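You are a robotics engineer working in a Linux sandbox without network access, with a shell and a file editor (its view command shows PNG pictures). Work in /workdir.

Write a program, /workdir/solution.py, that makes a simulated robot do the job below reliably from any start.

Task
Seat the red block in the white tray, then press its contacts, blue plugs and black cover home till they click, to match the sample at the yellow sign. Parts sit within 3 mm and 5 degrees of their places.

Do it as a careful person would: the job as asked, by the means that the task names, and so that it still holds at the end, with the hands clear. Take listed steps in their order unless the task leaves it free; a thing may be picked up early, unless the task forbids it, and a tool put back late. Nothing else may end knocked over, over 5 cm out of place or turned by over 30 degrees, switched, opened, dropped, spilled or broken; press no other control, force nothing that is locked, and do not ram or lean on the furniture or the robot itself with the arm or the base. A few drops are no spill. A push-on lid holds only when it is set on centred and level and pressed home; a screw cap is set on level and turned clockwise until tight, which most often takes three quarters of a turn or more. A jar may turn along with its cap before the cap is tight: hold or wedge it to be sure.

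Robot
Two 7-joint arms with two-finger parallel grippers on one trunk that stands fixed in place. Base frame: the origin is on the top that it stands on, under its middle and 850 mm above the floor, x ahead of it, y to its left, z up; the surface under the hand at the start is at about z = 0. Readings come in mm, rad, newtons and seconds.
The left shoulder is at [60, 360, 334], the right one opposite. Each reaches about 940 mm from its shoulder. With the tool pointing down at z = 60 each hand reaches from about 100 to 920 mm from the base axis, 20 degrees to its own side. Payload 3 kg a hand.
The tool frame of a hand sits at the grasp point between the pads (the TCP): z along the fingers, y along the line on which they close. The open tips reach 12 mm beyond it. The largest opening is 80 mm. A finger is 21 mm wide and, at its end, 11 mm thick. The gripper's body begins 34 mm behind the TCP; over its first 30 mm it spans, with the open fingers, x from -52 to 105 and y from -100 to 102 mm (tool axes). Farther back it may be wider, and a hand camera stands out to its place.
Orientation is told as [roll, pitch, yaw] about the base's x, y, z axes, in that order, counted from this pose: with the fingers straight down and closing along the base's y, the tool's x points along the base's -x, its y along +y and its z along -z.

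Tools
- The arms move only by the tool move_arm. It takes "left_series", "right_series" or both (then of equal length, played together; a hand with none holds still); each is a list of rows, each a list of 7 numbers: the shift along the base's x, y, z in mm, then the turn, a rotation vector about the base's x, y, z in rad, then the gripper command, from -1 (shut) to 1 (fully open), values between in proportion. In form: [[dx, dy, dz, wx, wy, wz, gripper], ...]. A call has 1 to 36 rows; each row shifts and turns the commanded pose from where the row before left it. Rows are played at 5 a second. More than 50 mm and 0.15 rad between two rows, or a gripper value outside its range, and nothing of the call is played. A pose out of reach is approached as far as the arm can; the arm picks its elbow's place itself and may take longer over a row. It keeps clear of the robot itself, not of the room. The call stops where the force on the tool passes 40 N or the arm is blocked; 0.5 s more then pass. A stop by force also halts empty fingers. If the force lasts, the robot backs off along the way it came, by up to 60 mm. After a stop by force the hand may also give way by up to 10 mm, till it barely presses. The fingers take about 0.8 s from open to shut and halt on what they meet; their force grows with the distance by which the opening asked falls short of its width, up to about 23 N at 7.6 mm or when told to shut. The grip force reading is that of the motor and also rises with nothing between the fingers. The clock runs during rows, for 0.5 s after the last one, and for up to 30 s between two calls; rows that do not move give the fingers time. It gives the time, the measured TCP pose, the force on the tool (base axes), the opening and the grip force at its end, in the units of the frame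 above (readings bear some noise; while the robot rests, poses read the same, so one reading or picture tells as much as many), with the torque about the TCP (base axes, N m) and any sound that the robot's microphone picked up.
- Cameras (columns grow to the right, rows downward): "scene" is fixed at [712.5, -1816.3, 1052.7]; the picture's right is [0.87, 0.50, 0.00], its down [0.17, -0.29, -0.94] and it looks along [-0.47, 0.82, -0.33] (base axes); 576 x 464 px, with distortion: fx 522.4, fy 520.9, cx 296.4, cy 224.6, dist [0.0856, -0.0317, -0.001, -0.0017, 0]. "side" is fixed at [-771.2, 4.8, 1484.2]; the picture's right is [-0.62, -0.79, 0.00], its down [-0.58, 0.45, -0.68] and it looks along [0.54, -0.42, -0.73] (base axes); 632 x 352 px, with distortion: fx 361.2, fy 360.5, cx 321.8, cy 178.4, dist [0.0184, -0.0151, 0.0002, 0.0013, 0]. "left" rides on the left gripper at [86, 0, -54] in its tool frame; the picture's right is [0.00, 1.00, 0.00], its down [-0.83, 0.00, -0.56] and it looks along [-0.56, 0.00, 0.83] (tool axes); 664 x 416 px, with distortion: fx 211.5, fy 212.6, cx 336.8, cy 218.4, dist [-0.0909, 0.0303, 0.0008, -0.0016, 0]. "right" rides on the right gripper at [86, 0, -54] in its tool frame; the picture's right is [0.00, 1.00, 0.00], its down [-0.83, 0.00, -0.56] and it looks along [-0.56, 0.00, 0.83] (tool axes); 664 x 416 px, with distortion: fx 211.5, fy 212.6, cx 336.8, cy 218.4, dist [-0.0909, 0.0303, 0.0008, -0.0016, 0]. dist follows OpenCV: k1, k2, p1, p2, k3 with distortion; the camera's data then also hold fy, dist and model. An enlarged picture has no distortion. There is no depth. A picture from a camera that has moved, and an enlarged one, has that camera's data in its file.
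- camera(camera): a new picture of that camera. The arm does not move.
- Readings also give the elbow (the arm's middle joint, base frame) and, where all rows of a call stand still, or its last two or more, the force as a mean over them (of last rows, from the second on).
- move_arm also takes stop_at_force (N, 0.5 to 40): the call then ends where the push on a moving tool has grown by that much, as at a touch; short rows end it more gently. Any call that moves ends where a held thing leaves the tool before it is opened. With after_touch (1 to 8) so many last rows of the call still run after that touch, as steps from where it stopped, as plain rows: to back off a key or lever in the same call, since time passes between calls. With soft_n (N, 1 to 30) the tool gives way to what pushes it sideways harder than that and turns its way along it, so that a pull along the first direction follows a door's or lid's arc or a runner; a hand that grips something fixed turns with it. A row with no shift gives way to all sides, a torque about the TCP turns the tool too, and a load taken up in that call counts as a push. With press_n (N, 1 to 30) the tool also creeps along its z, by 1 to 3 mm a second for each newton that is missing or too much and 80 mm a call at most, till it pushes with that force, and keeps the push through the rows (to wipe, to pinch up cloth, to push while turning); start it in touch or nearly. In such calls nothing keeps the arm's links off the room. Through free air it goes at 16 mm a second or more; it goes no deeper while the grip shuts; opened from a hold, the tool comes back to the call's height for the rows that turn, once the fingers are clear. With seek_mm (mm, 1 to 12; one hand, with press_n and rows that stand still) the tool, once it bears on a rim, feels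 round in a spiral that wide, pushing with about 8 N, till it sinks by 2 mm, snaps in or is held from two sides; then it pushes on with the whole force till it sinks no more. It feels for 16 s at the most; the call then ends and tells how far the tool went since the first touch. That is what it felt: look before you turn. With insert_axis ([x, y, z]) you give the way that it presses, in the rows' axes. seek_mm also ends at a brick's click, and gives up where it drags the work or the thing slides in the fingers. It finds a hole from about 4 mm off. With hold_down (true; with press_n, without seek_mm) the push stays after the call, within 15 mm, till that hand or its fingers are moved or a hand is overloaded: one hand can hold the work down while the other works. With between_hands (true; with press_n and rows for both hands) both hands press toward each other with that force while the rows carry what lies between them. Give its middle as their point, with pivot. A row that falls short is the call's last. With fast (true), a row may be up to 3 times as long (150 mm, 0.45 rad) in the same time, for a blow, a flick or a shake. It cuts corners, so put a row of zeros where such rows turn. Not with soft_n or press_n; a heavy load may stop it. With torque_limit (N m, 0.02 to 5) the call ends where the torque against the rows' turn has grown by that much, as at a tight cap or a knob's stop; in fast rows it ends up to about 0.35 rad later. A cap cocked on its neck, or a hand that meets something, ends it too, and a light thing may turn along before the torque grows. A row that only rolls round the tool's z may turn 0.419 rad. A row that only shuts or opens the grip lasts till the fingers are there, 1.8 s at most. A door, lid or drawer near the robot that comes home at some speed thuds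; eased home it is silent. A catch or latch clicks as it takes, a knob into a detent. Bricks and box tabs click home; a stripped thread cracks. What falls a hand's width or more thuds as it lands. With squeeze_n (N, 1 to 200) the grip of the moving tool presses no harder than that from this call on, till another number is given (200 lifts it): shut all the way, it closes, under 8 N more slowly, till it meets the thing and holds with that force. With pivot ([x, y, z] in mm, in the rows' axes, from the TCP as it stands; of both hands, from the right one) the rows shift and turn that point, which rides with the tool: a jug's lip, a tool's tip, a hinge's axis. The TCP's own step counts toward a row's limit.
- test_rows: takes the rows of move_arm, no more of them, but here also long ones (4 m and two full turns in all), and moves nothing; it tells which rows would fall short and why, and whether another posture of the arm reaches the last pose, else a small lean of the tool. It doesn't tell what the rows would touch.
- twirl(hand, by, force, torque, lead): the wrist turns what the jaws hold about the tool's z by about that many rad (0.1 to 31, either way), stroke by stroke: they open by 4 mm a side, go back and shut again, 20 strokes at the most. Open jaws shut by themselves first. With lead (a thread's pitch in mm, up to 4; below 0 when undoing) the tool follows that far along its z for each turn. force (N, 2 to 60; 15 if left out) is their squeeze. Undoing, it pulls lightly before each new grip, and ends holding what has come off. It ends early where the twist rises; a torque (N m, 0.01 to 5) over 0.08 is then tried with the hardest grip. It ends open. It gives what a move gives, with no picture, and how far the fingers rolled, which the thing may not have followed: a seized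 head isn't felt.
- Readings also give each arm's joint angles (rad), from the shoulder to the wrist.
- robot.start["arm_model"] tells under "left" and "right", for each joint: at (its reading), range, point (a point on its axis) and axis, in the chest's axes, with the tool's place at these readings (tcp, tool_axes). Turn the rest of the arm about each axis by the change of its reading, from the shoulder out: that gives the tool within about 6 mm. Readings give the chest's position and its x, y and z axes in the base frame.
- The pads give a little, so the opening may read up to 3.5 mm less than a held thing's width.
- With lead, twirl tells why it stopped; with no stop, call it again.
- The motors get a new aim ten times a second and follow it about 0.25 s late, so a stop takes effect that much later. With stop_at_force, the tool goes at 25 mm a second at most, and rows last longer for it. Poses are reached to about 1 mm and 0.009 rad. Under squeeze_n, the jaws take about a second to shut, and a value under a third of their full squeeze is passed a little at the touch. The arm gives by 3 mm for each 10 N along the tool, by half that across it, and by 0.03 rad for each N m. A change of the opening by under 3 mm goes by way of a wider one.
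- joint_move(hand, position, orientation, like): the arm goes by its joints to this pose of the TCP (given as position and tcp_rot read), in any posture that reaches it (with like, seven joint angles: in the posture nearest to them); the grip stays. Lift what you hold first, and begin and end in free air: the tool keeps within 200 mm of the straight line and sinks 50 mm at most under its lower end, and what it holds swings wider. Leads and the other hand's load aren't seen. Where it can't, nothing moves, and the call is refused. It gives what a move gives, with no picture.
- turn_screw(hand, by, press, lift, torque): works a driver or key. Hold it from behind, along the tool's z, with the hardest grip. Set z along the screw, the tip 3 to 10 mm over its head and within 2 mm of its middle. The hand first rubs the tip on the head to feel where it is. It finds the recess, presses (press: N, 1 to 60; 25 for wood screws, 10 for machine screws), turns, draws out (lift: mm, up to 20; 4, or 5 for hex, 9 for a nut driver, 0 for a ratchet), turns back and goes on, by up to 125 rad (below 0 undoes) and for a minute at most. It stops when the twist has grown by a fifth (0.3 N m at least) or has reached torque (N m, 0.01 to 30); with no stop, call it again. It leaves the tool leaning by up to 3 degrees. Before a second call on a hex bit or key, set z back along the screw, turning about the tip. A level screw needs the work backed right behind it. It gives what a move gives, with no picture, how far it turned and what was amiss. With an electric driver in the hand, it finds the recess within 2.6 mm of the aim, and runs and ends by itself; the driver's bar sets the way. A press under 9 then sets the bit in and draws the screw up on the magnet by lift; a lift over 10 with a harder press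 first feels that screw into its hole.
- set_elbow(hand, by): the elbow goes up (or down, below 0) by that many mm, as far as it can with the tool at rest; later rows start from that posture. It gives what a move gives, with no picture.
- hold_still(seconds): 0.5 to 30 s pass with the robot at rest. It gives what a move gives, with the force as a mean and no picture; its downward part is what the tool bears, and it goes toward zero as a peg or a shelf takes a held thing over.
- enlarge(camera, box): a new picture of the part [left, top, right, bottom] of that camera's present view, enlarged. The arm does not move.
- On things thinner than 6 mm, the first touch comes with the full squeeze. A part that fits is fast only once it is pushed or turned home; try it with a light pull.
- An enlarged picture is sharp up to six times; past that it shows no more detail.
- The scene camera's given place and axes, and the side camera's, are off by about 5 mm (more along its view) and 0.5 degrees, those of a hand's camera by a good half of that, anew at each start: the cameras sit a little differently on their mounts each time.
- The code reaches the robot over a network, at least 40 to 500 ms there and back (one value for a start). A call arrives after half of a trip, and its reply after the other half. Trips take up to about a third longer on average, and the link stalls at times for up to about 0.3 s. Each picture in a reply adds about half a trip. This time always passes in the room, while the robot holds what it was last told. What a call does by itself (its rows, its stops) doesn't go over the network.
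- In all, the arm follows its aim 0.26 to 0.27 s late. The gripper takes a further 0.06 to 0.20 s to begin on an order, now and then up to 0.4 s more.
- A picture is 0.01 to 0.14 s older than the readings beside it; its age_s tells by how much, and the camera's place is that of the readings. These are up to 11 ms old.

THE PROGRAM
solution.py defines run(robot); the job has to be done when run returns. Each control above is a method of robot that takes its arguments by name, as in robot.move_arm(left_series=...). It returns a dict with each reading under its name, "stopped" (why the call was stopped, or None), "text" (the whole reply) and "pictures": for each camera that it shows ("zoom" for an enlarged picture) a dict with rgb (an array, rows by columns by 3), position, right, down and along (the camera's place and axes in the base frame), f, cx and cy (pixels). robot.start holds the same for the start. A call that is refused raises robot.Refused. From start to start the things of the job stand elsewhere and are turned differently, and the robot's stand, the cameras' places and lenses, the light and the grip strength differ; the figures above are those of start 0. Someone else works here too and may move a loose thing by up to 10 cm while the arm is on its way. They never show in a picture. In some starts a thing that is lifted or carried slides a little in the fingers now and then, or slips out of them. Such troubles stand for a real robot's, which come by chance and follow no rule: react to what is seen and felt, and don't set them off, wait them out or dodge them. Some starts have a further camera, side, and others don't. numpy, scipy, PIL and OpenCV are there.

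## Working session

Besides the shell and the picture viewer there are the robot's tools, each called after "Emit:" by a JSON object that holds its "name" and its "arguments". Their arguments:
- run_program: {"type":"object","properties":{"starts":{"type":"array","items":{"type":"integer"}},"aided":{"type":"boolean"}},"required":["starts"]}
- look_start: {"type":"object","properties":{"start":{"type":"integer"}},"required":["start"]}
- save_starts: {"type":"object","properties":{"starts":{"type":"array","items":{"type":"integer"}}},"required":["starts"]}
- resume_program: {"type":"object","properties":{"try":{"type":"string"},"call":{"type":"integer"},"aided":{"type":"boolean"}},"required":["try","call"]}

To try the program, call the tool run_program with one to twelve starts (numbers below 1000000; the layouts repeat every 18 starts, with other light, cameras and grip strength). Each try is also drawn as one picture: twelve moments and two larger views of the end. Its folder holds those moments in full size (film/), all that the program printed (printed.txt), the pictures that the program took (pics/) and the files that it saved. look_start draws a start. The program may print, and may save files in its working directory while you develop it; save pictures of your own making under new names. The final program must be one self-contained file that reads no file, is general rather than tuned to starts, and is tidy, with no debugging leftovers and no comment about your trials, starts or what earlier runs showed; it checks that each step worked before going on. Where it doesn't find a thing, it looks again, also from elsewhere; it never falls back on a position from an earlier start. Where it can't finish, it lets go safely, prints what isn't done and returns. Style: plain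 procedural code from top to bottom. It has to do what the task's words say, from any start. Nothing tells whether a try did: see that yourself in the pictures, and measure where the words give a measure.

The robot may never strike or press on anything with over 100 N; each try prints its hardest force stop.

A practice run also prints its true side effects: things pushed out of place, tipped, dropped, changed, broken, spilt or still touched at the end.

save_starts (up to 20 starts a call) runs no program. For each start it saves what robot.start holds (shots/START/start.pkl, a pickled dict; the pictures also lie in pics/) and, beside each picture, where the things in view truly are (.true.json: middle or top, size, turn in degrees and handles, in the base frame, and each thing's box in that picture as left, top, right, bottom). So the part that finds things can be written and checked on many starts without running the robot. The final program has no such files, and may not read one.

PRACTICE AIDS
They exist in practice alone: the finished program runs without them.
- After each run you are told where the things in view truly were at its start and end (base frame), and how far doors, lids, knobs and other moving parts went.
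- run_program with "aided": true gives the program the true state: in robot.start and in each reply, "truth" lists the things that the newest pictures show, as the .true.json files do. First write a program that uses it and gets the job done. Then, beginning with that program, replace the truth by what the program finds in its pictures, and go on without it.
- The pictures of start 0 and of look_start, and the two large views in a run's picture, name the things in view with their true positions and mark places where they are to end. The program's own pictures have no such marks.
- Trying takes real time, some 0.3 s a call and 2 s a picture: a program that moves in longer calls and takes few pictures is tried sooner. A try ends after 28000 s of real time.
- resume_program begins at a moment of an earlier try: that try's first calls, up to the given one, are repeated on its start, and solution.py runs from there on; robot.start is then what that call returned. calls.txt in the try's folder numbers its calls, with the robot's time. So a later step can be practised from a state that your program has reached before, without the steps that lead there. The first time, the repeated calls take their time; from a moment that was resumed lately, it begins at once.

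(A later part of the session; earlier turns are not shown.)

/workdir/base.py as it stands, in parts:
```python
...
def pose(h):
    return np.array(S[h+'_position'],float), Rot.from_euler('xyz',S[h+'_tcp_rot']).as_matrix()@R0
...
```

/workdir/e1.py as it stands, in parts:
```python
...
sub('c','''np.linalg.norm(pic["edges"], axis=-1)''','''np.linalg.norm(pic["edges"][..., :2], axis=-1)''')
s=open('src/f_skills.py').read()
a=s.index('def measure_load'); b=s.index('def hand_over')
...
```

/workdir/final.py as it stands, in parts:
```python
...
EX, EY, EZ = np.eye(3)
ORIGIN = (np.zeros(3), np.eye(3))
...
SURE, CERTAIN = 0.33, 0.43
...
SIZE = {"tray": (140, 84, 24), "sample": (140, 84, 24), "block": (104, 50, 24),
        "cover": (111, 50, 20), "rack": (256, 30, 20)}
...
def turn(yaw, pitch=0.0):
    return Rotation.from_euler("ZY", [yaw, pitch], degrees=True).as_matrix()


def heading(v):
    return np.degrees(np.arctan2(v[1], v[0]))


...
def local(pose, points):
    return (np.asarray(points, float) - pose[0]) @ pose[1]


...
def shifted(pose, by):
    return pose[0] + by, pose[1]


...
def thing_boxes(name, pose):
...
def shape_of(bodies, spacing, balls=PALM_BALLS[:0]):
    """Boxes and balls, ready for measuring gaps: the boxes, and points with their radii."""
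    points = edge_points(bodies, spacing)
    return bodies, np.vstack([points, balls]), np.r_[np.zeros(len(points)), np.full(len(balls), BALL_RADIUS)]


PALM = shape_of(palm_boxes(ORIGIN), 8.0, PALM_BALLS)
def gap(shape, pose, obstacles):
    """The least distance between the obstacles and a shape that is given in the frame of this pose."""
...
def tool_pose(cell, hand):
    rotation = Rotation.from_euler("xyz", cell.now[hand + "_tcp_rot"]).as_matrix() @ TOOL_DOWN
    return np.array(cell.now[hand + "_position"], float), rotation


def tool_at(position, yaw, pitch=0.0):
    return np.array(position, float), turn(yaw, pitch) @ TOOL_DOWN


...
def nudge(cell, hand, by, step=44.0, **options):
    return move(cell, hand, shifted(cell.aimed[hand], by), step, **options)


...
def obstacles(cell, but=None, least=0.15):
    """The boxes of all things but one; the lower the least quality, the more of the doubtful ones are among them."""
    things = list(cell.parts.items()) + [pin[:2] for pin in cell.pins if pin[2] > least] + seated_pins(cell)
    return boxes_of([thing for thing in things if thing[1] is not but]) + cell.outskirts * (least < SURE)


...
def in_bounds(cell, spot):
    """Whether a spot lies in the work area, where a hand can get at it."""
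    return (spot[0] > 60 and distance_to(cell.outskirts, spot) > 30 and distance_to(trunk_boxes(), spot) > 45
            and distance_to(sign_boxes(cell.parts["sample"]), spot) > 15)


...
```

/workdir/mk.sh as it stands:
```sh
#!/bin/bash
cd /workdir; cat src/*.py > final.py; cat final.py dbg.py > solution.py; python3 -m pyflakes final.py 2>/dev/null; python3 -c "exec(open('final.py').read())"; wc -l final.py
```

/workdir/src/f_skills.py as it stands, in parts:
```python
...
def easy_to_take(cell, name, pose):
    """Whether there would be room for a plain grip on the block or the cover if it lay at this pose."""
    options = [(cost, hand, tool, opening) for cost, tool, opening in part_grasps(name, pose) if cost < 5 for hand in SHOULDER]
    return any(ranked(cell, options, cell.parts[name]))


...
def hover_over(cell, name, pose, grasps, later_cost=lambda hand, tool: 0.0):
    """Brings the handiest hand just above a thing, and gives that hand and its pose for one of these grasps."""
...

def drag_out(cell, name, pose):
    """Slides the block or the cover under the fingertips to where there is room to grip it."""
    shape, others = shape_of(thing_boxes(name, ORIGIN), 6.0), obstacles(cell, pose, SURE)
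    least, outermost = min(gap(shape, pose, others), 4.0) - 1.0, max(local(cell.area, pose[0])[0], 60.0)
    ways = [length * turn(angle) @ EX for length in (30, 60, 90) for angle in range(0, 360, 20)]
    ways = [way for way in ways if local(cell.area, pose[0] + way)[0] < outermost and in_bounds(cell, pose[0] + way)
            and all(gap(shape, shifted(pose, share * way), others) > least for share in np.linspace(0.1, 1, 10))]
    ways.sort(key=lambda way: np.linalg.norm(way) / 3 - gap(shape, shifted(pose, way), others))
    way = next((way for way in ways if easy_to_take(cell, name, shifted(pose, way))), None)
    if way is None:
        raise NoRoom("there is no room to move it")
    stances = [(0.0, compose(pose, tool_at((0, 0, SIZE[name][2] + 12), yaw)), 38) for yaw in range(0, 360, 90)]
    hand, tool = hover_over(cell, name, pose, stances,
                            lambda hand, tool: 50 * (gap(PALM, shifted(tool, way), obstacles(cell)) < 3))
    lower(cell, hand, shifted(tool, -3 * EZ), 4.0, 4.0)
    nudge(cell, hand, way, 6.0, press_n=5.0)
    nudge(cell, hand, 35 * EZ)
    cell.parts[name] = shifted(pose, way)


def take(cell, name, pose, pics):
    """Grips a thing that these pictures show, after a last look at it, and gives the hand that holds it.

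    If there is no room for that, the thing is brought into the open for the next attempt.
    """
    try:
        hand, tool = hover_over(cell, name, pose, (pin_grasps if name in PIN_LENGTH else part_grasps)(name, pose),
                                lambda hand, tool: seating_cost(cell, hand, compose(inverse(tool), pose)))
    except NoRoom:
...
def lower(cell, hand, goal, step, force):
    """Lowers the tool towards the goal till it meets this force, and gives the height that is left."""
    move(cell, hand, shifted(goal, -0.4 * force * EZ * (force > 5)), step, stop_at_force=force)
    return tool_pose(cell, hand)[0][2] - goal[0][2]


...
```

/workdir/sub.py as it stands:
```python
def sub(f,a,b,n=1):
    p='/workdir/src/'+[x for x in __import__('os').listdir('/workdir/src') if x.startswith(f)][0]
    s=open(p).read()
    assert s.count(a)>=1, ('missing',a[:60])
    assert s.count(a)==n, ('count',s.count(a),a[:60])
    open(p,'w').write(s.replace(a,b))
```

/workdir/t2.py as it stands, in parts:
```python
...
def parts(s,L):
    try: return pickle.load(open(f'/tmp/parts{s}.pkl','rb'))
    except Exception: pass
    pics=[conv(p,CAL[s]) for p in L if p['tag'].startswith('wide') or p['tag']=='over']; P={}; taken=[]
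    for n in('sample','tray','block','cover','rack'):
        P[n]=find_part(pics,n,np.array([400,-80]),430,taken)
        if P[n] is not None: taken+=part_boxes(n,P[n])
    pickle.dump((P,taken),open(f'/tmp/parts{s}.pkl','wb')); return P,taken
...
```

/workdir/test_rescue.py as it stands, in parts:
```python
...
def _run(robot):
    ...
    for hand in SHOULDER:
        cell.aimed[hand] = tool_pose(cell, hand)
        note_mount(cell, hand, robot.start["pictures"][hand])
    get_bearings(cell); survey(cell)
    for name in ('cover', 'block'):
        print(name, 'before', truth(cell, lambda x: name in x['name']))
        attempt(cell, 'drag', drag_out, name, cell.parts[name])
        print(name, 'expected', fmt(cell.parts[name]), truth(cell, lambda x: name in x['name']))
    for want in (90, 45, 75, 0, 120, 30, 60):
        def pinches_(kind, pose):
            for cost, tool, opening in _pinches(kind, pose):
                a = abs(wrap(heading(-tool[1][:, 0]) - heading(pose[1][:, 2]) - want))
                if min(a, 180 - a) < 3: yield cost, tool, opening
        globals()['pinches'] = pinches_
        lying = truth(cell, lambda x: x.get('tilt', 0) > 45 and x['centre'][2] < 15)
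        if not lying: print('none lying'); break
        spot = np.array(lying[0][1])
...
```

Emit:
{"name": "run_program", "arguments": {"starts": [375,364,9], "aided": true}}

```text
start 375: the program ran to its end; ended at 256 s after 170 calls; force stops 1, the hardest at 40 N; side effects: none; picture: runs/030_start375/film.png
truly, at the start (base frame, mm): white tray middle [456.0, 52.0, 12.0], turned 140.0 degrees; red block middle [578.0, -87.0, 12.0], turned -147.0 degrees; silver contact middle [461.0, -178.0, 21.0], turned -90.0 degrees; gold contact middle [289.0, -31.0, 6.0], turned 125.0 degrees; silver contact middle [545.0, -36.0, 21.0], turned 41.0 degrees; silver contact middle [391.0, -59.0, 25.0], turned 135.0 degrees; gold contact middle [483.0, -68.0, 21.0], turned -89.0 degrees; black cover middle [345.0, 172.0, 10.0], turned -59.0 degrees; hopper lid middle [539.0, -470.0, 140.0], turned to -0.0 degrees (shut 0.0, open 112.0); contact rack middle [357.0, -25.0, 10.0], turned 135.0 degrees; backlight button middle [653.0, -455.0, 34.0], slid to -0.0 (shut 0.0, open 4.0)
truly, at the end (base frame, mm): white tray middle [456.0, 52.0, 12.0], turned 140.0 degrees; red block middle [604.0, -86.0, 12.0], turned -147.0 degrees; silver contact middle [461.0, -178.0, 21.0], turned -90.0 degrees; gold contact middle [265.0, -86.0, 6.0], turned 179.0 degrees; silver contact middle [545.0, -36.0, 21.0], turned 41.0 degrees; blue plug middle [319.0, -58.0, 19.0], turned -55.0 degrees; silver contact middle [391.0, -59.0, 25.0], turned 135.0 degrees; gold contact middle [483.0, -68.0, 21.0], turned -89.0 degrees; black cover middle [336.0, 176.0, 10.0], turned -59.0 degrees; contact rack middle [357.0, -25.0, 10.0], turned 135.0 degrees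; pressed parts dish middle [-18.0, 194.0, 4.0], turned 135.0 degrees
truly, parts that move: hopper lid turns from 0 (shut) to 112 (open) degrees: -0 at the start, -0 to -0 on the way, -0 at the end; backlight button slides from 0 (shut) to 4 (open) mm: -0 at the start, -0 to -0 on the way, -0 at the end
38 cover before [('black cover', [345.0, 172.0, 10.0], -59.0, 0)]
72 cover expected <318.5 182.6 -0.7|120.8 0.0 -0.0> [('black cover', [336.0, 176.0, 10.0], -59.0, 0)]
72 block before [('red block', [578.0, -87.0, 12.0], -147.0, 0)]
84 block expected <608.3 -87.5 -0.2|-147.8 -0.0 -0.0> [('red block', [604.0, -86.0, 12.0], -147.0, 0)]
104 lift: it slipped out of the fingers
104 90 False from [('gold contact', [289.0, -31.0, 6.0], 125.0, 98)] lost [304.7 -18.6  47.3] w 0.1 [('gold contact', [283.0, -35.0, 6.0], 121.0, 98)]
128 45 True from [('gold contact', [283.0, -35.0, 6.0], 121.0, 98)] lost [232.1   6.1   8.9] w 22.6 [('gold contact', [225.0, -20.0, 6.0], -176.0, 98)]
154 75 True from [('gold contact', [225.0, -20.0, 6.0], -176.0, 98)] lost [284.  -72.2   8.4] w 51.7 [('gold contact', [264.0, -80.0, 6.0], 104.0, 98)]
180 0 True from [('gold contact', [264.0, -80.0, 6.0], 104.0, 98)] lost [ 325.3 -100.1    3.7] w 22.7 [('gold contact', [324.0, -122.0, 6.0], 165.0, 98)]
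206 120 True from [('gold contact', [324.0, -122.0, 6.0], 165.0, 98)] lost [245.3 -70.8   9.1] w 22.7 [('gold contact', [265.0, -74.0, 6.0], -169.0, 98)]
230 30 True from [('gold contact', [265.0, -74.0, 6.0], -169.0, 98)] lost [237.8   2.1   8.7] w 22.7 [('gold contact', [233.0, -17.0, 6.0], -176.0, 98)]
256 60 True from [('gold contact', [233.0, -17.0, 6.0], -176.0, 98)] lost [279.7 -64.5   8.7] w 22.6 [('gold contact', [265.0, -86.0, 6.0], 179.0, 98)]
real 551 cpu 68 pics 23 clicks 0

start 364: the program ran to its end; ended at 305 s after 184 calls; force stops 2, the hardest at 40 N; side effects: none; picture: runs/030_start364/film.png
truly, at the start (base frame, mm): white tray middle [350.0, -232.0, 12.0], turned 167.0 degrees; red block middle [346.0, -447.0, 12.0], turned 77.0 degrees; silver contact middle [250.0, -343.0, 21.0], turned -62.0 degrees; gold contact middle [149.0, -70.0, 21.0], turned 9.0 degrees; silver contact middle [394.0, -351.0, 21.0], turned -26.0 degrees; blue plug middle [194.0, -92.0, 19.0], turned 66.0 degrees; blue plug middle [170.0, -12.0, 19.0], turned -164.0 degrees; silver contact middle [176.0, -261.0, 21.0], turned 126.0 degrees; silver contact middle [183.0, -163.0, 6.0], turned -94.0 degrees; gold contact middle [267.0, -115.0, 21.0], turned 86.0 degrees; black cover middle [362.0, -63.0, 10.0], turned 27.0 degrees; hopper lid middle [49.0, -613.0, 140.0], turned to -0.0 degrees (shut 0.0, open 112.0); contact rack middle [235.0, -170.0, 10.0], turned 90.0 degrees; backlight button middle [140.0, -683.0, 34.0], slid to -0.0 (shut 0.0, open 4.0)
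truly, at the end (base frame, mm): white tray middle [350.0, -232.0, 12.0], turned 167.0 degrees; red block middle [330.0, -453.0, 12.0], turned 76.0 degrees; silver contact middle [250.0, -343.0, 21.0], turned -62.0 degrees; gold contact middle [149.0, -70.0, 21.0], turned 9.0 degrees; silver contact middle [394.0, -351.0, 21.0], turned -26.0 degrees; blue plug middle [194.0, -92.0, 19.0], turned 66.0 degrees; blue plug middle [170.0, -12.0, 19.0], turned -164.0 degrees; silver contact middle [176.0, -261.0, 21.0], turned 126.0 degrees; silver contact middle [128.0, -165.0, 6.0], turned -33.0 degrees; gold contact middle [267.0, -115.0, 21.0], turned 86.0 degrees; black cover middle [361.0, -56.0, 10.0], turned 27.0 degrees; contact rack middle [235.0, -170.0, 10.0], turned 90.0 degrees; pressed parts dish middle [125.0, 250.0, 4.0], turned 90.0 degrees
truly, parts that move: hopper lid turns from 0 (shut) to 112 (open) degrees: -0 at the start, -0 to -0 on the way, -0 at the end; backlight button slides from 0 (shut) to 4 (open) mm: -0 at the start, -0 to -0 on the way, -0 at the end; hand press lever turns from 0 (shut) to 72 (open) degrees: -0 at the start, -0 to -0 on the way, -0 at the end; hand press ram slides from 0 (shut) to 22 (open) mm: 0 at the start, 0 to 0 on the way, 0 at the end; steel stud slides from 0 (shut) to 6 (open) mm: 0 at the start, 0 to 0 on the way, 0 at the end
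59 cover before [('black cover', [362.0, -63.0, 10.0], 27.0, 0)]
94 cover expected <356.1 -32.6 -0.5|27.1 0.0 0.0> [('black cover', [361.0, -56.0, 10.0], 27.0, 0)]
94 block before [('red block', [346.0, -447.0, 12.0], 77.0, 0)]
109 block expected <317.7 -457.2 -0.6|77.2 -0.0 0.0> [('red block', [330.0, -453.0, 12.0], 76.0, 0)]
174 90 True from [('silver contact', [183.0, -163.0, 6.0], -94.0, 95)] lost [ 146.9 -173.8    6.7] w 52.7 [('silver contact', [130.0, -160.0, 6.0], -124.0, 95)]
204 45 True from [('silver contact', [130.0, -160.0, 6.0], -124.0, 95)] lost [ 193.6 -185.8    6.7] w 22.5 [('silver contact', [174.0, -190.0, 6.0], -38.0, 95)]
211 lift: there was no room to take it
211 75 False from [('silver contact', [174.0, -190.0, 6.0], -38.0, 95)] lost [ 193.6 -185.8    6.7] w 22.5 [('silver contact', [174.0, -190.0, 6.0], -38.0, 95)]
237 0 True from [('silver contact', [174.0, -190.0, 6.0], -38.0, 95)] lost [ 139.1 -149.7    7. ] w 22.6 [('silver contact', [126.0, -166.0, 6.0], -36.0, 95)]
246 lift: there was no room to take it
246 120 False from [('silver contact', [126.0, -166.0, 6.0], -36.0, 95)] lost [ 139.1 -149.7    7. ] w 22.6 [('silver contact', [126.0, -166.0, 6.0], -36.0, 95)]
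277 30 True from [('silver contact', [126.0, -166.0, 6.0], -36.0, 95)] lost [ 193.5 -180.8    7. ] w 22.4 [('silver contact', [174.0, -190.0, 6.0], -38.0, 95)]
304 60 True from [('silver contact', [174.0, -190.0, 6.0], -38.0, 95)] lost [ 147.9 -167.8    7.1] w 22.3 [('silver contact', [128.0, -165.0, 6.0], -33.0, 95)]
real 670 cpu 76 pics 29 clicks 0

start 9: the program ran to its end; ended at 100 s after 48 calls; force stops 0; side effects: none; picture: runs/030_start9/film.png
truly, at the start (base frame, mm): white tray middle [469.0, 75.0, 12.0], turned 146.0 degrees; red block middle [571.0, -37.0, 12.0], turned -136.0 degrees; silver contact middle [408.0, -139.0, 21.0], turned -84.0 degrees; gold contact middle [382.0, -67.0, 21.0], turned 33.0 degrees; silver contact middle [452.0, -119.0, 21.0], turned 159.0 degrees; blue plug middle [257.0, 38.0, 19.0], turned 78.0 degrees; silver contact middle [406.0, -93.0, 21.0], turned 111.0 degrees; silver contact middle [330.0, -94.0, 21.0], turned 50.0 degrees; black cover middle [383.0, 217.0, 10.0], turned -46.0 degrees; hopper lid middle [574.0, -434.0, 140.0], turned to -0.0 degrees (shut 0.0, open 112.0); backlight button middle [688.0, -420.0, 34.0], slid to -0.0 (shut 0.0, open 4.0); straight pin middle [486.0, -536.0, 110.0], turned 21.0 degrees; straight pin middle [474.0, -532.0, 110.0], turned 63.0 degrees; bent pin middle [455.0, -521.0, 110.0], turned 45.0 degrees; straight pin middle [466.0, -536.0, 110.0], turned 72.0 degrees; straight pin middle [458.0, -536.0, 110.0], turned 73.0 degrees
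truly, at the end (base frame, mm): white tray middle [469.0, 75.0, 12.0], turned 146.0 degrees; red block middle [594.0, -55.0, 12.0], turned -136.0 degrees; silver contact middle [408.0, -139.0, 21.0], turned -84.0 degrees; gold contact middle [382.0, -67.0, 21.0], turned 33.0 degrees; silver contact middle [452.0, -119.0, 21.0], turned 159.0 degrees; blue plug middle [257.0, 38.0, 19.0], turned 78.0 degrees; blue plug middle [275.0, 69.0, 19.0], turned -30.0 degrees; silver contact middle [406.0, -93.0, 21.0], turned 111.0 degrees; silver contact middle [330.0, -94.0, 21.0], turned 50.0 degrees; gold contact middle [347.0, 123.0, 21.0], turned -62.0 degrees; black cover middle [363.0, 226.0, 10.0], turned -46.0 degrees; contact rack middle [392.0, 11.0, 10.0], turned 135.0 degrees; backlight button middle [688.0, -420.0, 34.0], slid to -0.0 (shut 0.0, open 4.0); hopper lid middle [574.0, -434.0, 140.0], turned to -0.0 degrees (shut 0.0, open 112.0)
truly, parts that move: hopper lid turns from 0 (shut) to 112 (open) degrees: -0 at the start, -0 to -0 on the way, -0 at the end; backlight button slides from 0 (shut) to 4 (open) mm: -0 at the start, -0 to -0 on the way, -0 at the end
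46 cover before [('black cover', [383.0, 217.0, 10.0], -46.0, 0)]
83 cover expected <353.5 227.5 -0.6|133.8 0.0 0.0> [('black cover', [363.0, 226.0, 10.0], -46.0, 0)]
83 block before [('red block', [571.0, -37.0, 12.0], -136.0, 0)]
98 block expected <593.4 -56.3 -0.7|-135.6 -0.0 -0.0> [('red block', [594.0, -55.0, 12.0], -136.0, 0)]
98 none lying
real 222 cpu 36 pics 9 clicks 0
```

```bash
cd /workdir && for s in 375 364 9; do echo == $s; awk '/== drag_out/{p=1} /== lift_out/{p=0} p' runs/030_start$s/trace.txt | grep -v "noway\|photo\|find_" | cut -c1-250 | head -18; done
```

```text
== 375
  38.3 == drag_out cover <346.7 172.4 -0.7|120.8 0.0 -0.0> real 144 cpu 33
  67.1   play r 10  <347.3 172.0 62.4|31.1 0.0 -0.1> err [ 0.6 -0.4  0.4] F [-1.4 -0.2 -0.3] w 38.00 e-54 [ 222. -174.  545.] 
  67.1  grasp cover <346.7 172.4 -0.7|120.8 0.0 -0.0> [right,<346.7 172.4 31.3|30.8 -0.0 -0.0>] 38
  69.7   play r 9 4.0 <347.2 172.3 32.2|30.6 0.1 -0.1> err [ 0.5 -0.1  3.9] F [-0.3 -0.5  1.9] w 37.90 e-57 [ 232. -161.  532.] ['stopped in row 9 (right hand): the force on the tool changed by as muc']
  69.7  lower 3.88
  71.7   play r 6  <324.3 181.2 32.0|30.6 0.1 -0.1> err [ 5.3 -1.4 -0.2] F [-0.7  0.6  1.1] w 38.00 e-55 [ 222. -154.  533.] ['stops so far: 1, the hardest at 40 N', 'stopped in row 6 (right hand): the force on the tool passed its limit ']
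  72.5   play r 1  <324.4 180.6 66.2|30.6 0.1 -0.1> err [ 0.1 -0.6 -0.8] F [-0.2  0.3 -1.2] w 38.00 e-55 [ 214. -169.  548.] ['stops so far: 1, the hardest at 40 N']
  72.5 PRINT cover expected <318.5 182.6 -0.7|120.8 0.0 -0.0> [('black cover', [336.0, 176.0, 10.0], -59.0, 0)]
  72.5 PRINT block before [('red block', [578.0, -87.0, 12.0], -147.0, 0)]
  72.5 == drag_out block <578.3 -87.5 -0.2|-147.8 -0.0 -0.0> real 173 cpu 35
  78.5   play r 13  <578.2 -88.5 65.7|32.3 0.0 0.2> err [-0.1 -1.   0.9] F [ 0.4 -1.  -0.6] w 38.00 e-41 [ 285. -289.  560.] ['stops so far: 1, the hardest at 40 N']
  78.5  grasp block <578.3 -87.5 -0.2|-147.8 -0.0 -0.0> [right,<578.3 -87.5 35.8|32.2 0.0 0.0>] 38
  81.2   play r 9 4.0 <579.0 -88.1 35.9|32.3 0.0 0.2> err [ 0.7 -0.6  3.1] F [ 0.3 -0.2 -1.1] w 38.00 e-42 [ 299. -282.  542.] ['stops so far: 1, the hardest at 40 N', 'stopped in row 9 (right hand): the force on the tool changed by as muc']
  81.2  lower 3.06
  83.1   play r 6  <608.5 -87.2 36.2|32.3 0.0 0.1> err [-0.5  0.9  0.3] F [-3.  -0.5  5.4] w 38.00 e-43 [ 309. -284.  530.] ['stops so far: 1, the hardest at 40 N']
  84.0   play r 1  <608.0 -87.4 68.0|32.3 0.0 0.2> err [-0.5 -0.2 -3.2] F [ 0.   0.  -0.4] w 38.30 e-44 [ 299. -291.  546.] ['stops so far: 1, the hardest at 40 N']
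  84.0 PRINT block expected <608.3 -87.5 -0.2|-147.8 -0.0 -0.0> [('red block', [604.0, -86.0, 12.0], -147.0, 0)]
  89.6   play r 12  <338.9 -63.6 126.0|60.7 0.0 -0.1> err [-0.4 -0.1 -1. ] F [-0.6  0.1 -0.5] w 38.30 e-3 [ 122. -299.  652.] ['stops so far: 1, the hardest at 40 N']
== 364
  58.9 == drag_out cover <361.3 -62.1 -0.5|27.1 0.0 0.0> real 200 cpu 42
  88.9   play r 18  <361.5 -63.2 62.0|117.1 0.0 -0.1> err [ 0.2 -1.1 -0. ] F [-0.2  0.3 -0.1] w 38.20 e6 [ 170. -244.  623.] 
  88.9  grasp cover <361.3 -62.1 -0.5|27.1 0.0 0.0> [right,<361.3 -62.1 31.5|117.1 -0.0 0.0>] 38
  91.6   play r 9 4.0 <361.6 -62.6 31.9|117.1 0.0 0.0> err [ 0.3 -0.5  3.4] F [ 0.4 -0.5  0.9] w 38.40 e7 [ 188. -224.  602.] ['stopped in row 9 (right hand): the force on the tool changed by as muc']
  91.6  lower 3.41
  93.2   play r 6  <359.1 -48.4 32.0|117.0 0.0 0.0> err [  2.7 -15.3   0.1] F [-0.3 -0.3 -0.2] w 38.40 e7 [ 187. -218.  602.] ['stops so far: 1, the hardest at 40 N', 'stopped in row 5 (right hand): the force on the tool passed its limit ']
  94.2   play r 1  <359.1 -48.6 66.5|117.1 0.0 -0.1> err [-0.  -0.2 -0.5] F [ 0.1 -0.1  0. ] w 38.40 e6 [ 164. -243.  620.] ['stops so far: 1, the hardest at 40 N']
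  94.2 PRINT cover expected <356.1 -32.6 -0.5|27.1 0.0 0.0> [('black cover', [361.0, -56.0, 10.0], 27.0, 0)]
  94.2 PRINT block before [('red block', [346.0, -447.0, 12.0], 77.0, 0)]
  94.2 == drag_out block <345.9 -446.9 -0.6|77.2 -0.0 0.0> real 233 cpu 43
 101.6   play r 16  <345.2 -446.1 66.0|77.2 -0.3 0.1> err [-0.7  0.8  1.6] F [-0.1 -0.5  0.1] w 38.40 e9 [ 152. -379.  645.] ['stops so far: 1, the hardest at 40 N']
 101.6  grasp block <345.9 -446.9 -0.6|77.2 -0.0 0.0> [right,<345.9 -446.9 35.4|77.2 -0.0 0.0>] 38
 104.3   play r 9 4.0 <346.6 -446.1 36.1|77.2 -0.2 0.1> err [0.7 0.8 3.7] F [-0.6 -0.7  0.2] w 38.40 e32 [ 205. -370.  627.] ['stops so far: 2, the hardest at 40 N', 'stopped in row 9 (right hand): the force on the tool passed its limit ']
 104.3  lower 3.71
 106.2   play r 6  <318.1 -456.3 36.1|77.3 -0.2 0.0> err [-0.3  0.1 -0. ] F [ 1.6 -0.9  0.8] w 38.50 e24 [ 197. -386.  626.] ['stops so far: 2, the hardest at 40 N']
 109.4   play r 1  <318.4 -455.3 70.3|77.2 -0.3 0.1> err [ 0.3  1.  -0.8] F [0.5 0.6 0.5] w 38.40 e198 [ 157. -185.  594.] ['stops so far: 2, the hardest at 40 N']
 109.4 PRINT block expected <317.7 -457.2 -0.6|77.2 -0.0 0.0> [('red block', [330.0, -453.0, 12.0], 76.0, 0)]
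 109.4  unwind right [1.504, 0.574, -1.428, 2.951, 1.417, 0.579, -2.634]
== 9
  46.2 == drag_out cover <381.7 217.2 -0.6|133.8 0.0 0.0> real 156 cpu 33
  76.6   play r 11  <383.1 217.6 61.7|43.8 0.4 -0.1> err [ 1.4  0.4 -0.3] F [-0.7 -0.7 -0.2] w 38.10 e-67 [ 251. -156.  507.] 
  76.6  grasp cover <381.7 217.2 -0.6|133.8 0.0 0.0> [right,<381.7 217.2 31.4|43.8 0.0 -0.0>] 38
  79.5   play r 9 4.0 <381.7 217.8 32.2|43.7 -0.2 0.1> err [0.  0.6 3.8] F [ 0.3 -0.1  1. ] w 37.70 e-68 [ 254. -150.  492.] ['stopped in row 9 (right hand): the force on the tool changed by as muc']
  79.5  lower 3.81
  81.7   play r 6  <354.6 228.1 32.0|43.8 -0.3 0.0> err [ 1.1  0.  -0.2] F [ 1.9 -0.2  5.2] w 38.40 e-69 [ 246. -143.  492.] 
  82.8   play r 1  <351.9 228.3 63.0|43.8 -0.1 0.0> err [-2.7  0.2 -4. ] F [-0.4  0.  -0.3] w 38.00 e-71 [ 242. -153.  511.] 
  82.8 PRINT cover expected <353.5 227.5 -0.6|133.8 0.0 0.0> [('black cover', [363.0, 226.0, 10.0], -46.0, 0)]
  82.8 PRINT block before [('red block', [571.0, -37.0, 12.0], -136.0, 0)]
  82.8 == drag_out block <570.4 -37.0 -0.7|-135.6 -0.0 -0.0> real 187 cpu 35
  91.2   play r 16  <571.6 -37.3 67.0|-45.7 -0.2 0.2> err [ 1.2 -0.3  2.7] F [ 0.6  1.  -0.1] w 38.00 e-10 [ 268. -241.  556.] 
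  91.2  grasp block <570.4 -37.0 -0.7|-135.6 -0.0 -0.0> [right,<570.4 -37.0 35.3|-45.6 0.0 -0.0>] 38
  94.3   play r 9 4.0 <571.6 -37.3 36.1|-45.6 -0.2 0.1> err [ 1.2 -0.3  3.8] F [-0.8  0.3  0.7] w 37.50 e-8 [ 280. -231.  539.] ['stopped in row 9 (right hand): the force on the tool changed by as muc']
  94.3  lower 3.81
  96.4   play r 6  <594.1 -56.2 36.0|-45.6 0.0 0.0> err [-0.5  0.4 -0.1] F [-1.5  1.8  3.3] w 37.50 e-9 [ 291. -239.  530.] 
  97.5   play r 1  <593.8 -56.6 67.6|-45.6 -0.1 -0.0> err [-0.3 -0.4 -3.4] F [ 0.  -0.2  0.5] w 37.70 e-9 [ 276. -248.  548.] 
  97.5 PRINT block expected <593.4 -56.3 -0.7|-135.6 -0.0 -0.0> [('red block', [594.0, -55.0, 12.0], -136.0, 0)]
  97.5 PRINT none lying
```

```bash
cd /workdir && cat > e19.py <<'EOF'
from sub import sub
s = open('src/f_skills.py').read()
a, b = s.index('def drag_out'), s.index('def take(')
s = s[:a] + '''def push_out(cell, name, pose):
    """Pushes the block or the cover along the table with the shut fingers, to where there is room to grip it."""
    shape, others = shape_of(thing_boxes(name, ORIGIN), 6.0), obstacles(cell, pose, SURE)
    least, outermost = min(gap(shape, pose, others), 4.0) - 1.0, max(local(cell.area, pose[0])[0], 60.0)
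    for length, side in itertools.product((35, 60, 85, 110), range(4)):
        angle = heading(pose[1][:, 0]) + 90 * side
        way = turn(angle) @ EX
        steps, goal = [by * way for by in range(5, length + 10, 10)], shifted(pose, length * way)
        if (local(cell.area, goal[0])[0] > outermost or not in_bounds(cell, goal[0])
                or min(gap(shape, shifted(pose, by), others) for by in steps) < least or not easy_to_take(cell, name, goal)):
            continue
        start = np.r_[pose[0][:2], 18.0] - (SIZE[name][side % 2] / 2 + 18) * way
        tools = [tool_at(start, angle + yaw) for yaw in range(0, 360, 90)]
        stances = [(0.0, tool, 0) for tool in tools if min(gap(PALM, shifted(tool, by), others) for by in steps) > 2]
        with contextlib.suppress(NoRoom):
            hand, tool = hover_over(cell, name, pose, stances)
            if lower(cell, hand, tool, 8.0, 4.0) < 3:
                nudge(cell, hand, (length + 7) * way, 5.0, stop_at_force=6.0)
                cell.parts[name] = shifted(pose, tool_pose(cell, hand)[0] - tool[0] - 7 * way)
            return nudge(cell, hand, 45 * EZ - 4 * way)


''' + s[b:]
s = s.replace('drag_out(cell, name, pose)', 'push_out(cell, name, pose)')
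open('src/f_skills.py', 'w').write(s)
EOF
python3 e19.py && sed -i 's/drag_out/push_out/g' dbg.py test_rescue.py && sed -i 's/for want in (90, 45, 75, 0, 120, 30, 60)/for want in ()/' test_rescue.py && ./mk.sh && cat final.py dbg.py test_rescue.py > solution.py; grep -n "drag" final.py
```

```text
1681 final.py
```

Emit:
{"name": "run_program", "arguments": {"starts": [375,364,9,2], "aided": true}}

```text
start 375: the program ran to its end; ended at 72 s after 41 calls; force stops 0; side effects: none; picture: runs/031_start375/film.png
truly, at the start (base frame, mm): white tray middle [456.0, 52.0, 12.0], turned 140.0 degrees; red block middle [578.0, -87.0, 12.0], turned -147.0 degrees; silver contact middle [461.0, -178.0, 21.0], turned -90.0 degrees; gold contact middle [289.0, -31.0, 6.0], turned 125.0 degrees; silver contact middle [545.0, -36.0, 21.0], turned 41.0 degrees; silver contact middle [391.0, -59.0, 25.0], turned 135.0 degrees; gold contact middle [483.0, -68.0, 21.0], turned -89.0 degrees; black cover middle [345.0, 172.0, 10.0], turned -59.0 degrees; hopper lid middle [539.0, -470.0, 140.0], turned to -0.0 degrees (shut 0.0, open 112.0); contact rack middle [357.0, -25.0, 10.0], turned 135.0 degrees; backlight button middle [653.0, -455.0, 34.0], slid to -0.0 (shut 0.0, open 4.0)
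truly, at the end (base frame, mm): white tray middle [456.0, 52.0, 12.0], turned 140.0 degrees; red block middle [549.0, -105.0, 12.0], turned -148.0 degrees; silver contact middle [461.0, -178.0, 21.0], turned -90.0 degrees; gold contact middle [289.0, -31.0, 6.0], turned 125.0 degrees; silver contact middle [545.0, -36.0, 21.0], turned 41.0 degrees; blue plug middle [319.0, -58.0, 19.0], turned -55.0 degrees; blue plug middle [225.0, 68.0, 19.0], turned 147.0 degrees; silver contact middle [391.0, -59.0, 25.0], turned 135.0 degrees; silver contact middle [322.0, 98.0, 21.0], turned -61.0 degrees; gold contact middle [483.0, -68.0, 21.0], turned -89.0 degrees; black cover middle [345.0, 172.0, 10.0], turned -59.0 degrees; contact rack middle [357.0, -25.0, 10.0], turned 135.0 degrees; backlight button middle [653.0, -455.0, 34.0], slid to -0.0 (shut 0.0, open 4.0); hopper lid middle [539.0, -470.0, 140.0], turned to -0.0 degrees (shut 0.0, open 112.0)
truly, parts that move: hopper lid turns from 0 (shut) to 112 (open) degrees: -0 at the start, -0 to -0 on the way, -0 at the end; backlight button slides from 0 (shut) to 4 (open) mm: -0 at the start, -0 to -0 on the way, -0 at the end
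36 cover before [('black cover', [345.0, 172.0, 10.0], -59.0, 0)]
36 cover expected <346.0 173.0 -1.8|120.9 0.0 -0.0> [('black cover', [345.0, 172.0, 10.0], -59.0, 0)]
36 block before [('red block', [578.0, -87.0, 12.0], -147.0, 0)]
71 block expected <550.3 -106.8 2.2|-147.6 -0.0 -0.0> [('red block', [549.0, -105.0, 12.0], -148.0, 0)]
real 163 cpu 29 pics 9 clicks 0

start 364: the program ran to its end; ended at 105 s after 53 calls; force stops 0; side effects: none; picture: runs/031_start364/film.png
truly, at the start (base frame, mm): white tray middle [350.0, -232.0, 12.0], turned 167.0 degrees; red block middle [346.0, -447.0, 12.0], turned 77.0 degrees; silver contact middle [250.0, -343.0, 21.0], turned -62.0 degrees; gold contact middle [149.0, -70.0, 21.0], turned 9.0 degrees; silver contact middle [394.0, -351.0, 21.0], turned -26.0 degrees; blue plug middle [194.0, -92.0, 19.0], turned 66.0 degrees; blue plug middle [170.0, -12.0, 19.0], turned -164.0 degrees; silver contact middle [176.0, -261.0, 21.0], turned 126.0 degrees; silver contact middle [183.0, -163.0, 6.0], turned -94.0 degrees; gold contact middle [267.0, -115.0, 21.0], turned 86.0 degrees; black cover middle [362.0, -63.0, 10.0], turned 27.0 degrees; hopper lid middle [49.0, -613.0, 140.0], turned to -0.0 degrees (shut 0.0, open 112.0); contact rack middle [235.0, -170.0, 10.0], turned 90.0 degrees; backlight button middle [140.0, -683.0, 34.0], slid to -0.0 (shut 0.0, open 4.0)
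truly, at the end (base frame, mm): white tray middle [350.0, -232.0, 12.0], turned 167.0 degrees; red block middle [355.0, -413.0, 12.0], turned 77.0 degrees; silver contact middle [250.0, -343.0, 21.0], turned -62.0 degrees; gold contact middle [149.0, -70.0, 21.0], turned 9.0 degrees; silver contact middle [394.0, -351.0, 21.0], turned -26.0 degrees; blue plug middle [194.0, -92.0, 19.0], turned 66.0 degrees; blue plug middle [170.0, -12.0, 19.0], turned -164.0 degrees; silver contact middle [176.0, -261.0, 21.0], turned 126.0 degrees; silver contact middle [183.0, -163.0, 6.0], turned -94.0 degrees; gold contact middle [267.0, -115.0, 21.0], turned 86.0 degrees; black cover middle [331.0, -80.0, 10.0], turned 27.0 degrees; backlight button middle [140.0, -683.0, 34.0], slid to -0.0 (shut 0.0, open 4.0); hopper lid middle [49.0, -613.0, 140.0], turned to -0.0 degrees (shut 0.0, open 112.0); contact rack middle [235.0, -170.0, 10.0], turned 90.0 degrees; hand press lever middle [444.0, 865.0, 278.0], turned to -0.0 degrees (shut 0.0, open 72.0); hand press ram middle [470.0, 820.0, 153.0], slid to 0.0 (shut 0.0, open 22.0)
truly, parts that move: hopper lid turns from 0 (shut) to 112 (open) degrees: -0 at the start, -0 to -0 on the way, -0 at the end; backlight button slides from 0 (shut) to 4 (open) mm: -0 at the start, -0 to -0 on the way, -0 at the end; hand press lever turns from 0 (shut) to 72 (open) degrees: -0 at the start, -0 to -0 on the way, -0 at the end; hand press ram slides from 0 (shut) to 22 (open) mm: 0 at the start, 0 to 0 on the way, 0 at the end; steel stud slides from 0 (shut) to 6 (open) mm: 0 at the start, 0 to 0 on the way, 0 at the end
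54 cover before [('black cover', [362.0, -63.0, 10.0], 27.0, 0)]
87 cover expected <330.3 -78.7 -0.2|26.9 0.0 0.0> [('black cover', [331.0, -80.0, 10.0], 27.0, 0)]
87 block before [('red block', [346.0, -447.0, 12.0], 77.0, 0)]
104 block expected <352.5 -412.8 -1.3|77.3 -0.0 0.0> [('red block', [355.0, -413.0, 12.0], 77.0, 0)]
real 228 cpu 36 pics 11 clicks 0

start 9: the program ran to its end; ended at 93 s after 46 calls; force stops 0; side effects: none; picture: runs/031_start9/film.png
truly, at the start (base frame, mm): white tray middle [469.0, 75.0, 12.0], turned 146.0 degrees; red block middle [571.0, -37.0, 12.0], turned -136.0 degrees; silver contact middle [408.0, -139.0, 21.0], turned -84.0 degrees; gold contact middle [382.0, -67.0, 21.0], turned 33.0 degrees; silver contact middle [452.0, -119.0, 21.0], turned 159.0 degrees; blue plug middle [257.0, 38.0, 19.0], turned 78.0 degrees; silver contact middle [406.0, -93.0, 21.0], turned 111.0 degrees; silver contact middle [330.0, -94.0, 21.0], turned 50.0 degrees; black cover middle [383.0, 217.0, 10.0], turned -46.0 degrees; hopper lid middle [574.0, -434.0, 140.0], turned to -0.0 degrees (shut 0.0, open 112.0); backlight button middle [688.0, -420.0, 34.0], slid to -0.0 (shut 0.0, open 4.0); straight pin middle [486.0, -536.0, 110.0], turned 21.0 degrees; straight pin middle [474.0, -532.0, 110.0], turned 63.0 degrees; bent pin middle [455.0, -521.0, 110.0], turned 45.0 degrees; straight pin middle [466.0, -536.0, 110.0], turned 72.0 degrees; straight pin middle [458.0, -536.0, 110.0], turned 73.0 degrees
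truly, at the end (base frame, mm): white tray middle [469.0, 75.0, 12.0], turned 146.0 degrees; red block middle [546.0, -62.0, 12.0], turned -135.0 degrees; silver contact middle [408.0, -139.0, 21.0], turned -84.0 degrees; gold contact middle [382.0, -67.0, 21.0], turned 33.0 degrees; silver contact middle [452.0, -119.0, 21.0], turned 159.0 degrees; blue plug middle [257.0, 38.0, 19.0], turned 78.0 degrees; blue plug middle [275.0, 69.0, 19.0], turned -30.0 degrees; silver contact middle [406.0, -93.0, 21.0], turned 111.0 degrees; silver contact middle [330.0, -94.0, 21.0], turned 50.0 degrees; gold contact middle [347.0, 123.0, 21.0], turned -62.0 degrees; black cover middle [358.0, 192.0, 10.0], turned -50.0 degrees; contact rack middle [392.0, 11.0, 10.0], turned 135.0 degrees; backlight button middle [688.0, -420.0, 34.0], slid to -0.0 (shut 0.0, open 4.0); hopper lid middle [574.0, -434.0, 140.0], turned to -0.0 degrees (shut 0.0, open 112.0)
truly, parts that move: hopper lid turns from 0 (shut) to 112 (open) degrees: -0 at the start, -0 to -0 on the way, -0 at the end; backlight button slides from 0 (shut) to 4 (open) mm: -0 at the start, -0 to -0 on the way, -0 at the end
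43 cover before [('black cover', [383.0, 217.0, 10.0], -46.0, 0)]
78 cover expected <357.0 193.5 -0.1|133.9 0.0 0.0> [('black cover', [358.0, 192.0, 10.0], -50.0, 0)]
78 block before [('red block', [571.0, -37.0, 12.0], -136.0, 0)]
92 block expected <544.7 -60.5 -1.7|-135.4 -0.0 -0.0> [('red block', [546.0, -62.0, 12.0], -135.0, 0)]
real 195 cpu 32 pics 9 clicks 0

start 2: the program ran to its end; ended at 99 s after 46 calls; force stops 0; side effects: none; picture: runs/031_start2/film.png
truly, at the start (base frame, mm): white tray middle [450.0, 45.0, 12.0], turned -54.0 degrees; red block middle [592.0, -177.0, 12.0], turned -95.0 degrees; silver contact middle [528.0, -90.0, 21.0], turned -160.0 degrees; gold contact middle [356.0, -89.0, 21.0], turned 135.0 degrees; silver contact middle [364.0, 23.0, 21.0], turned 28.0 degrees; blue plug middle [211.0, -24.0, 19.0], turned -158.0 degrees; blue plug middle [183.0, 77.0, 19.0], turned -86.0 degrees; silver contact middle [447.0, -168.0, 21.0], turned -50.0 degrees; silver contact middle [407.0, -145.0, 21.0], turned -12.0 degrees; gold contact middle [277.0, -85.0, 21.0], turned 133.0 degrees; black cover middle [336.0, 127.0, 10.0], turned -133.0 degrees; hopper lid middle [539.0, -470.0, 140.0], turned to -0.0 degrees (shut 0.0, open 112.0); backlight button middle [653.0, -455.0, 34.0], slid to -0.0 (shut 0.0, open 4.0); contact rack middle [357.0, -25.0, 10.0], turned 135.0 degrees
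truly, at the end (base frame, mm): white tray middle [450.0, 45.0, 12.0], turned -54.0 degrees; red block middle [590.0, -213.0, 12.0], turned -95.0 degrees; silver contact middle [528.0, -90.0, 21.0], turned -160.0 degrees; gold contact middle [356.0, -89.0, 21.0], turned 135.0 degrees; silver contact middle [364.0, 23.0, 21.0], turned 28.0 degrees; blue plug middle [211.0, -24.0, 19.0], turned -158.0 degrees; blue plug middle [183.0, 77.0, 19.0], turned -86.0 degrees; silver contact middle [447.0, -168.0, 21.0], turned -50.0 degrees; silver contact middle [407.0, -145.0, 21.0], turned -12.0 degrees; gold contact middle [277.0, -85.0, 21.0], turned 133.0 degrees; black cover middle [312.0, 149.0, 10.0], turned -133.0 degrees; contact rack middle [357.0, -25.0, 10.0], turned 135.0 degrees; backlight button middle [653.0, -455.0, 34.0], slid to -0.0 (shut 0.0, open 4.0); hopper lid middle [539.0, -470.0, 140.0], turned to -0.0 degrees (shut 0.0, open 112.0)
truly, parts that move: hopper lid turns from 0 (shut) to 112 (open) degrees: -0 at the start, -0 to -0 on the way, -0 at the end; backlight button slides from 0 (shut) to 4 (open) mm: -0 at the start, -0 to -0 on the way, -0 at the end
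44 cover before [('black cover', [336.0, 127.0, 10.0], -133.0, 0)]
82 cover expected <311.8 149.3 -2.0|47.3 0.0 -0.0> [('black cover', [312.0, 149.0, 10.0], -133.0, 0)]
82 block before [('red block', [592.0, -177.0, 12.0], -95.0, 0)]
98 block expected <589.0 -213.0 1.4|-94.9 0.0 -0.0> [('red block', [590.0, -213.0, 12.0], -95.0, 0)]
real 201 cpu 32 pics 9 clicks 0
```

```bash
cd /workdir && python3 - <<'EOF'
from sub import sub
sub('f', "cell.parts[name] = shifted(pose, tool_pose(cell, hand)[0] - tool[0] - 7 * way)",
 "cell.parts[name] = shifted(pose, ((tool_pose(cell, hand)[0] - tool[0]) @ way - 7) * way)")
sub('f', '''            return nudge(cell, hand, 45 * EZ - 4 * way)
''', '''            nudge(cell, hand, 45 * EZ - 4 * way)
            return
''')
EOF
./mk.sh; rm -rf src_032; cp -r src src_032; grep -n "def push_out" -A 22 final.py; tail -5 solution.py; cat rep.py
```

```text
1682 final.py
1230:def push_out(cell, name, pose):
1231-    """Pushes the block or the cover along the table with the shut fingers, to where there is room to grip it."""
1232-    shape, others = shape_of(thing_boxes(name, ORIGIN), 6.0), obstacles(cell, pose, SURE)
1233-    least, outermost = min(gap(shape, pose, others), 4.0) - 1.0, max(local(cell.area, pose[0])[0], 60.0)
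1234-    for length, side in itertools.product((35, 60, 85, 110), range(4)):
1235-        angle = heading(pose[1][:, 0]) + 90 * side
1236-        way = turn(angle) @ EX
1237-        steps, goal = [by * way for by in range(5, length + 10, 10)], shifted(pose, length * way)
1238-        if (local(cell.area, goal[0])[0] > outermost or not in_bounds(cell, goal[0])
1239-                or min(gap(shape, shifted(pose, by), others) for by in steps) < least or not easy_to_take(cell, name, goal)):
1240-            continue
1241-        start = np.r_[pose[0][:2], 18.0] - (SIZE[name][side % 2] / 2 + 18) * way
1242-        tools = [tool_at(start, angle + yaw) for yaw in range(0, 360, 90)]
1243-        stances = [(0.0, tool, 0) for tool in tools if min(gap(PALM, shifted(tool, by), others) for by in steps) > 2]
1244-        with contextlib.suppress(NoRoom):
1245-            hand, tool = hover_over(cell, name, pose, stances)
1246-            if lower(cell, hand, tool, 8.0, 4.0) < 3:
1247-                nudge(cell, hand, (length + 7) * way, 5.0, stop_at_force=6.0)
1248-                cell.parts[name] = shifted(pose, ((tool_pose(cell, hand)[0] - tool[0]) @ way - 7) * way)
1249-            nudge(cell, hand, 45 * EZ - 4 * way)
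1250-            return
1251-
1252-
        r = self.r.test_rows(**k); LAST['test'] = 'n%d ' % len(list(k.values())[0]) + r['text']; return r
def run(robot):
    try: _run(Spy(robot))
    finally:
        pickle.dump(PICS, open('pics.pkl', 'wb')); pickle.dump(FP, open('fp.pkl', 'wb')); _print('real %.0f cpu %.0f pics %d clicks %d' % (time.time() - T0, time.process_time(), len(PICS), CELL[0].clicks))
import sys,glob,re
for d in sorted(glob.glob(f'/workdir/runs/{sys.argv[1]}_*'),key=lambda d:int(d.split('start')[1])):
    print(d.split('/')[-1],' | '.join(l.strip()[:110] for l in open(d+'/printed.txt').read().strip().split('\n')[-14:]))
```

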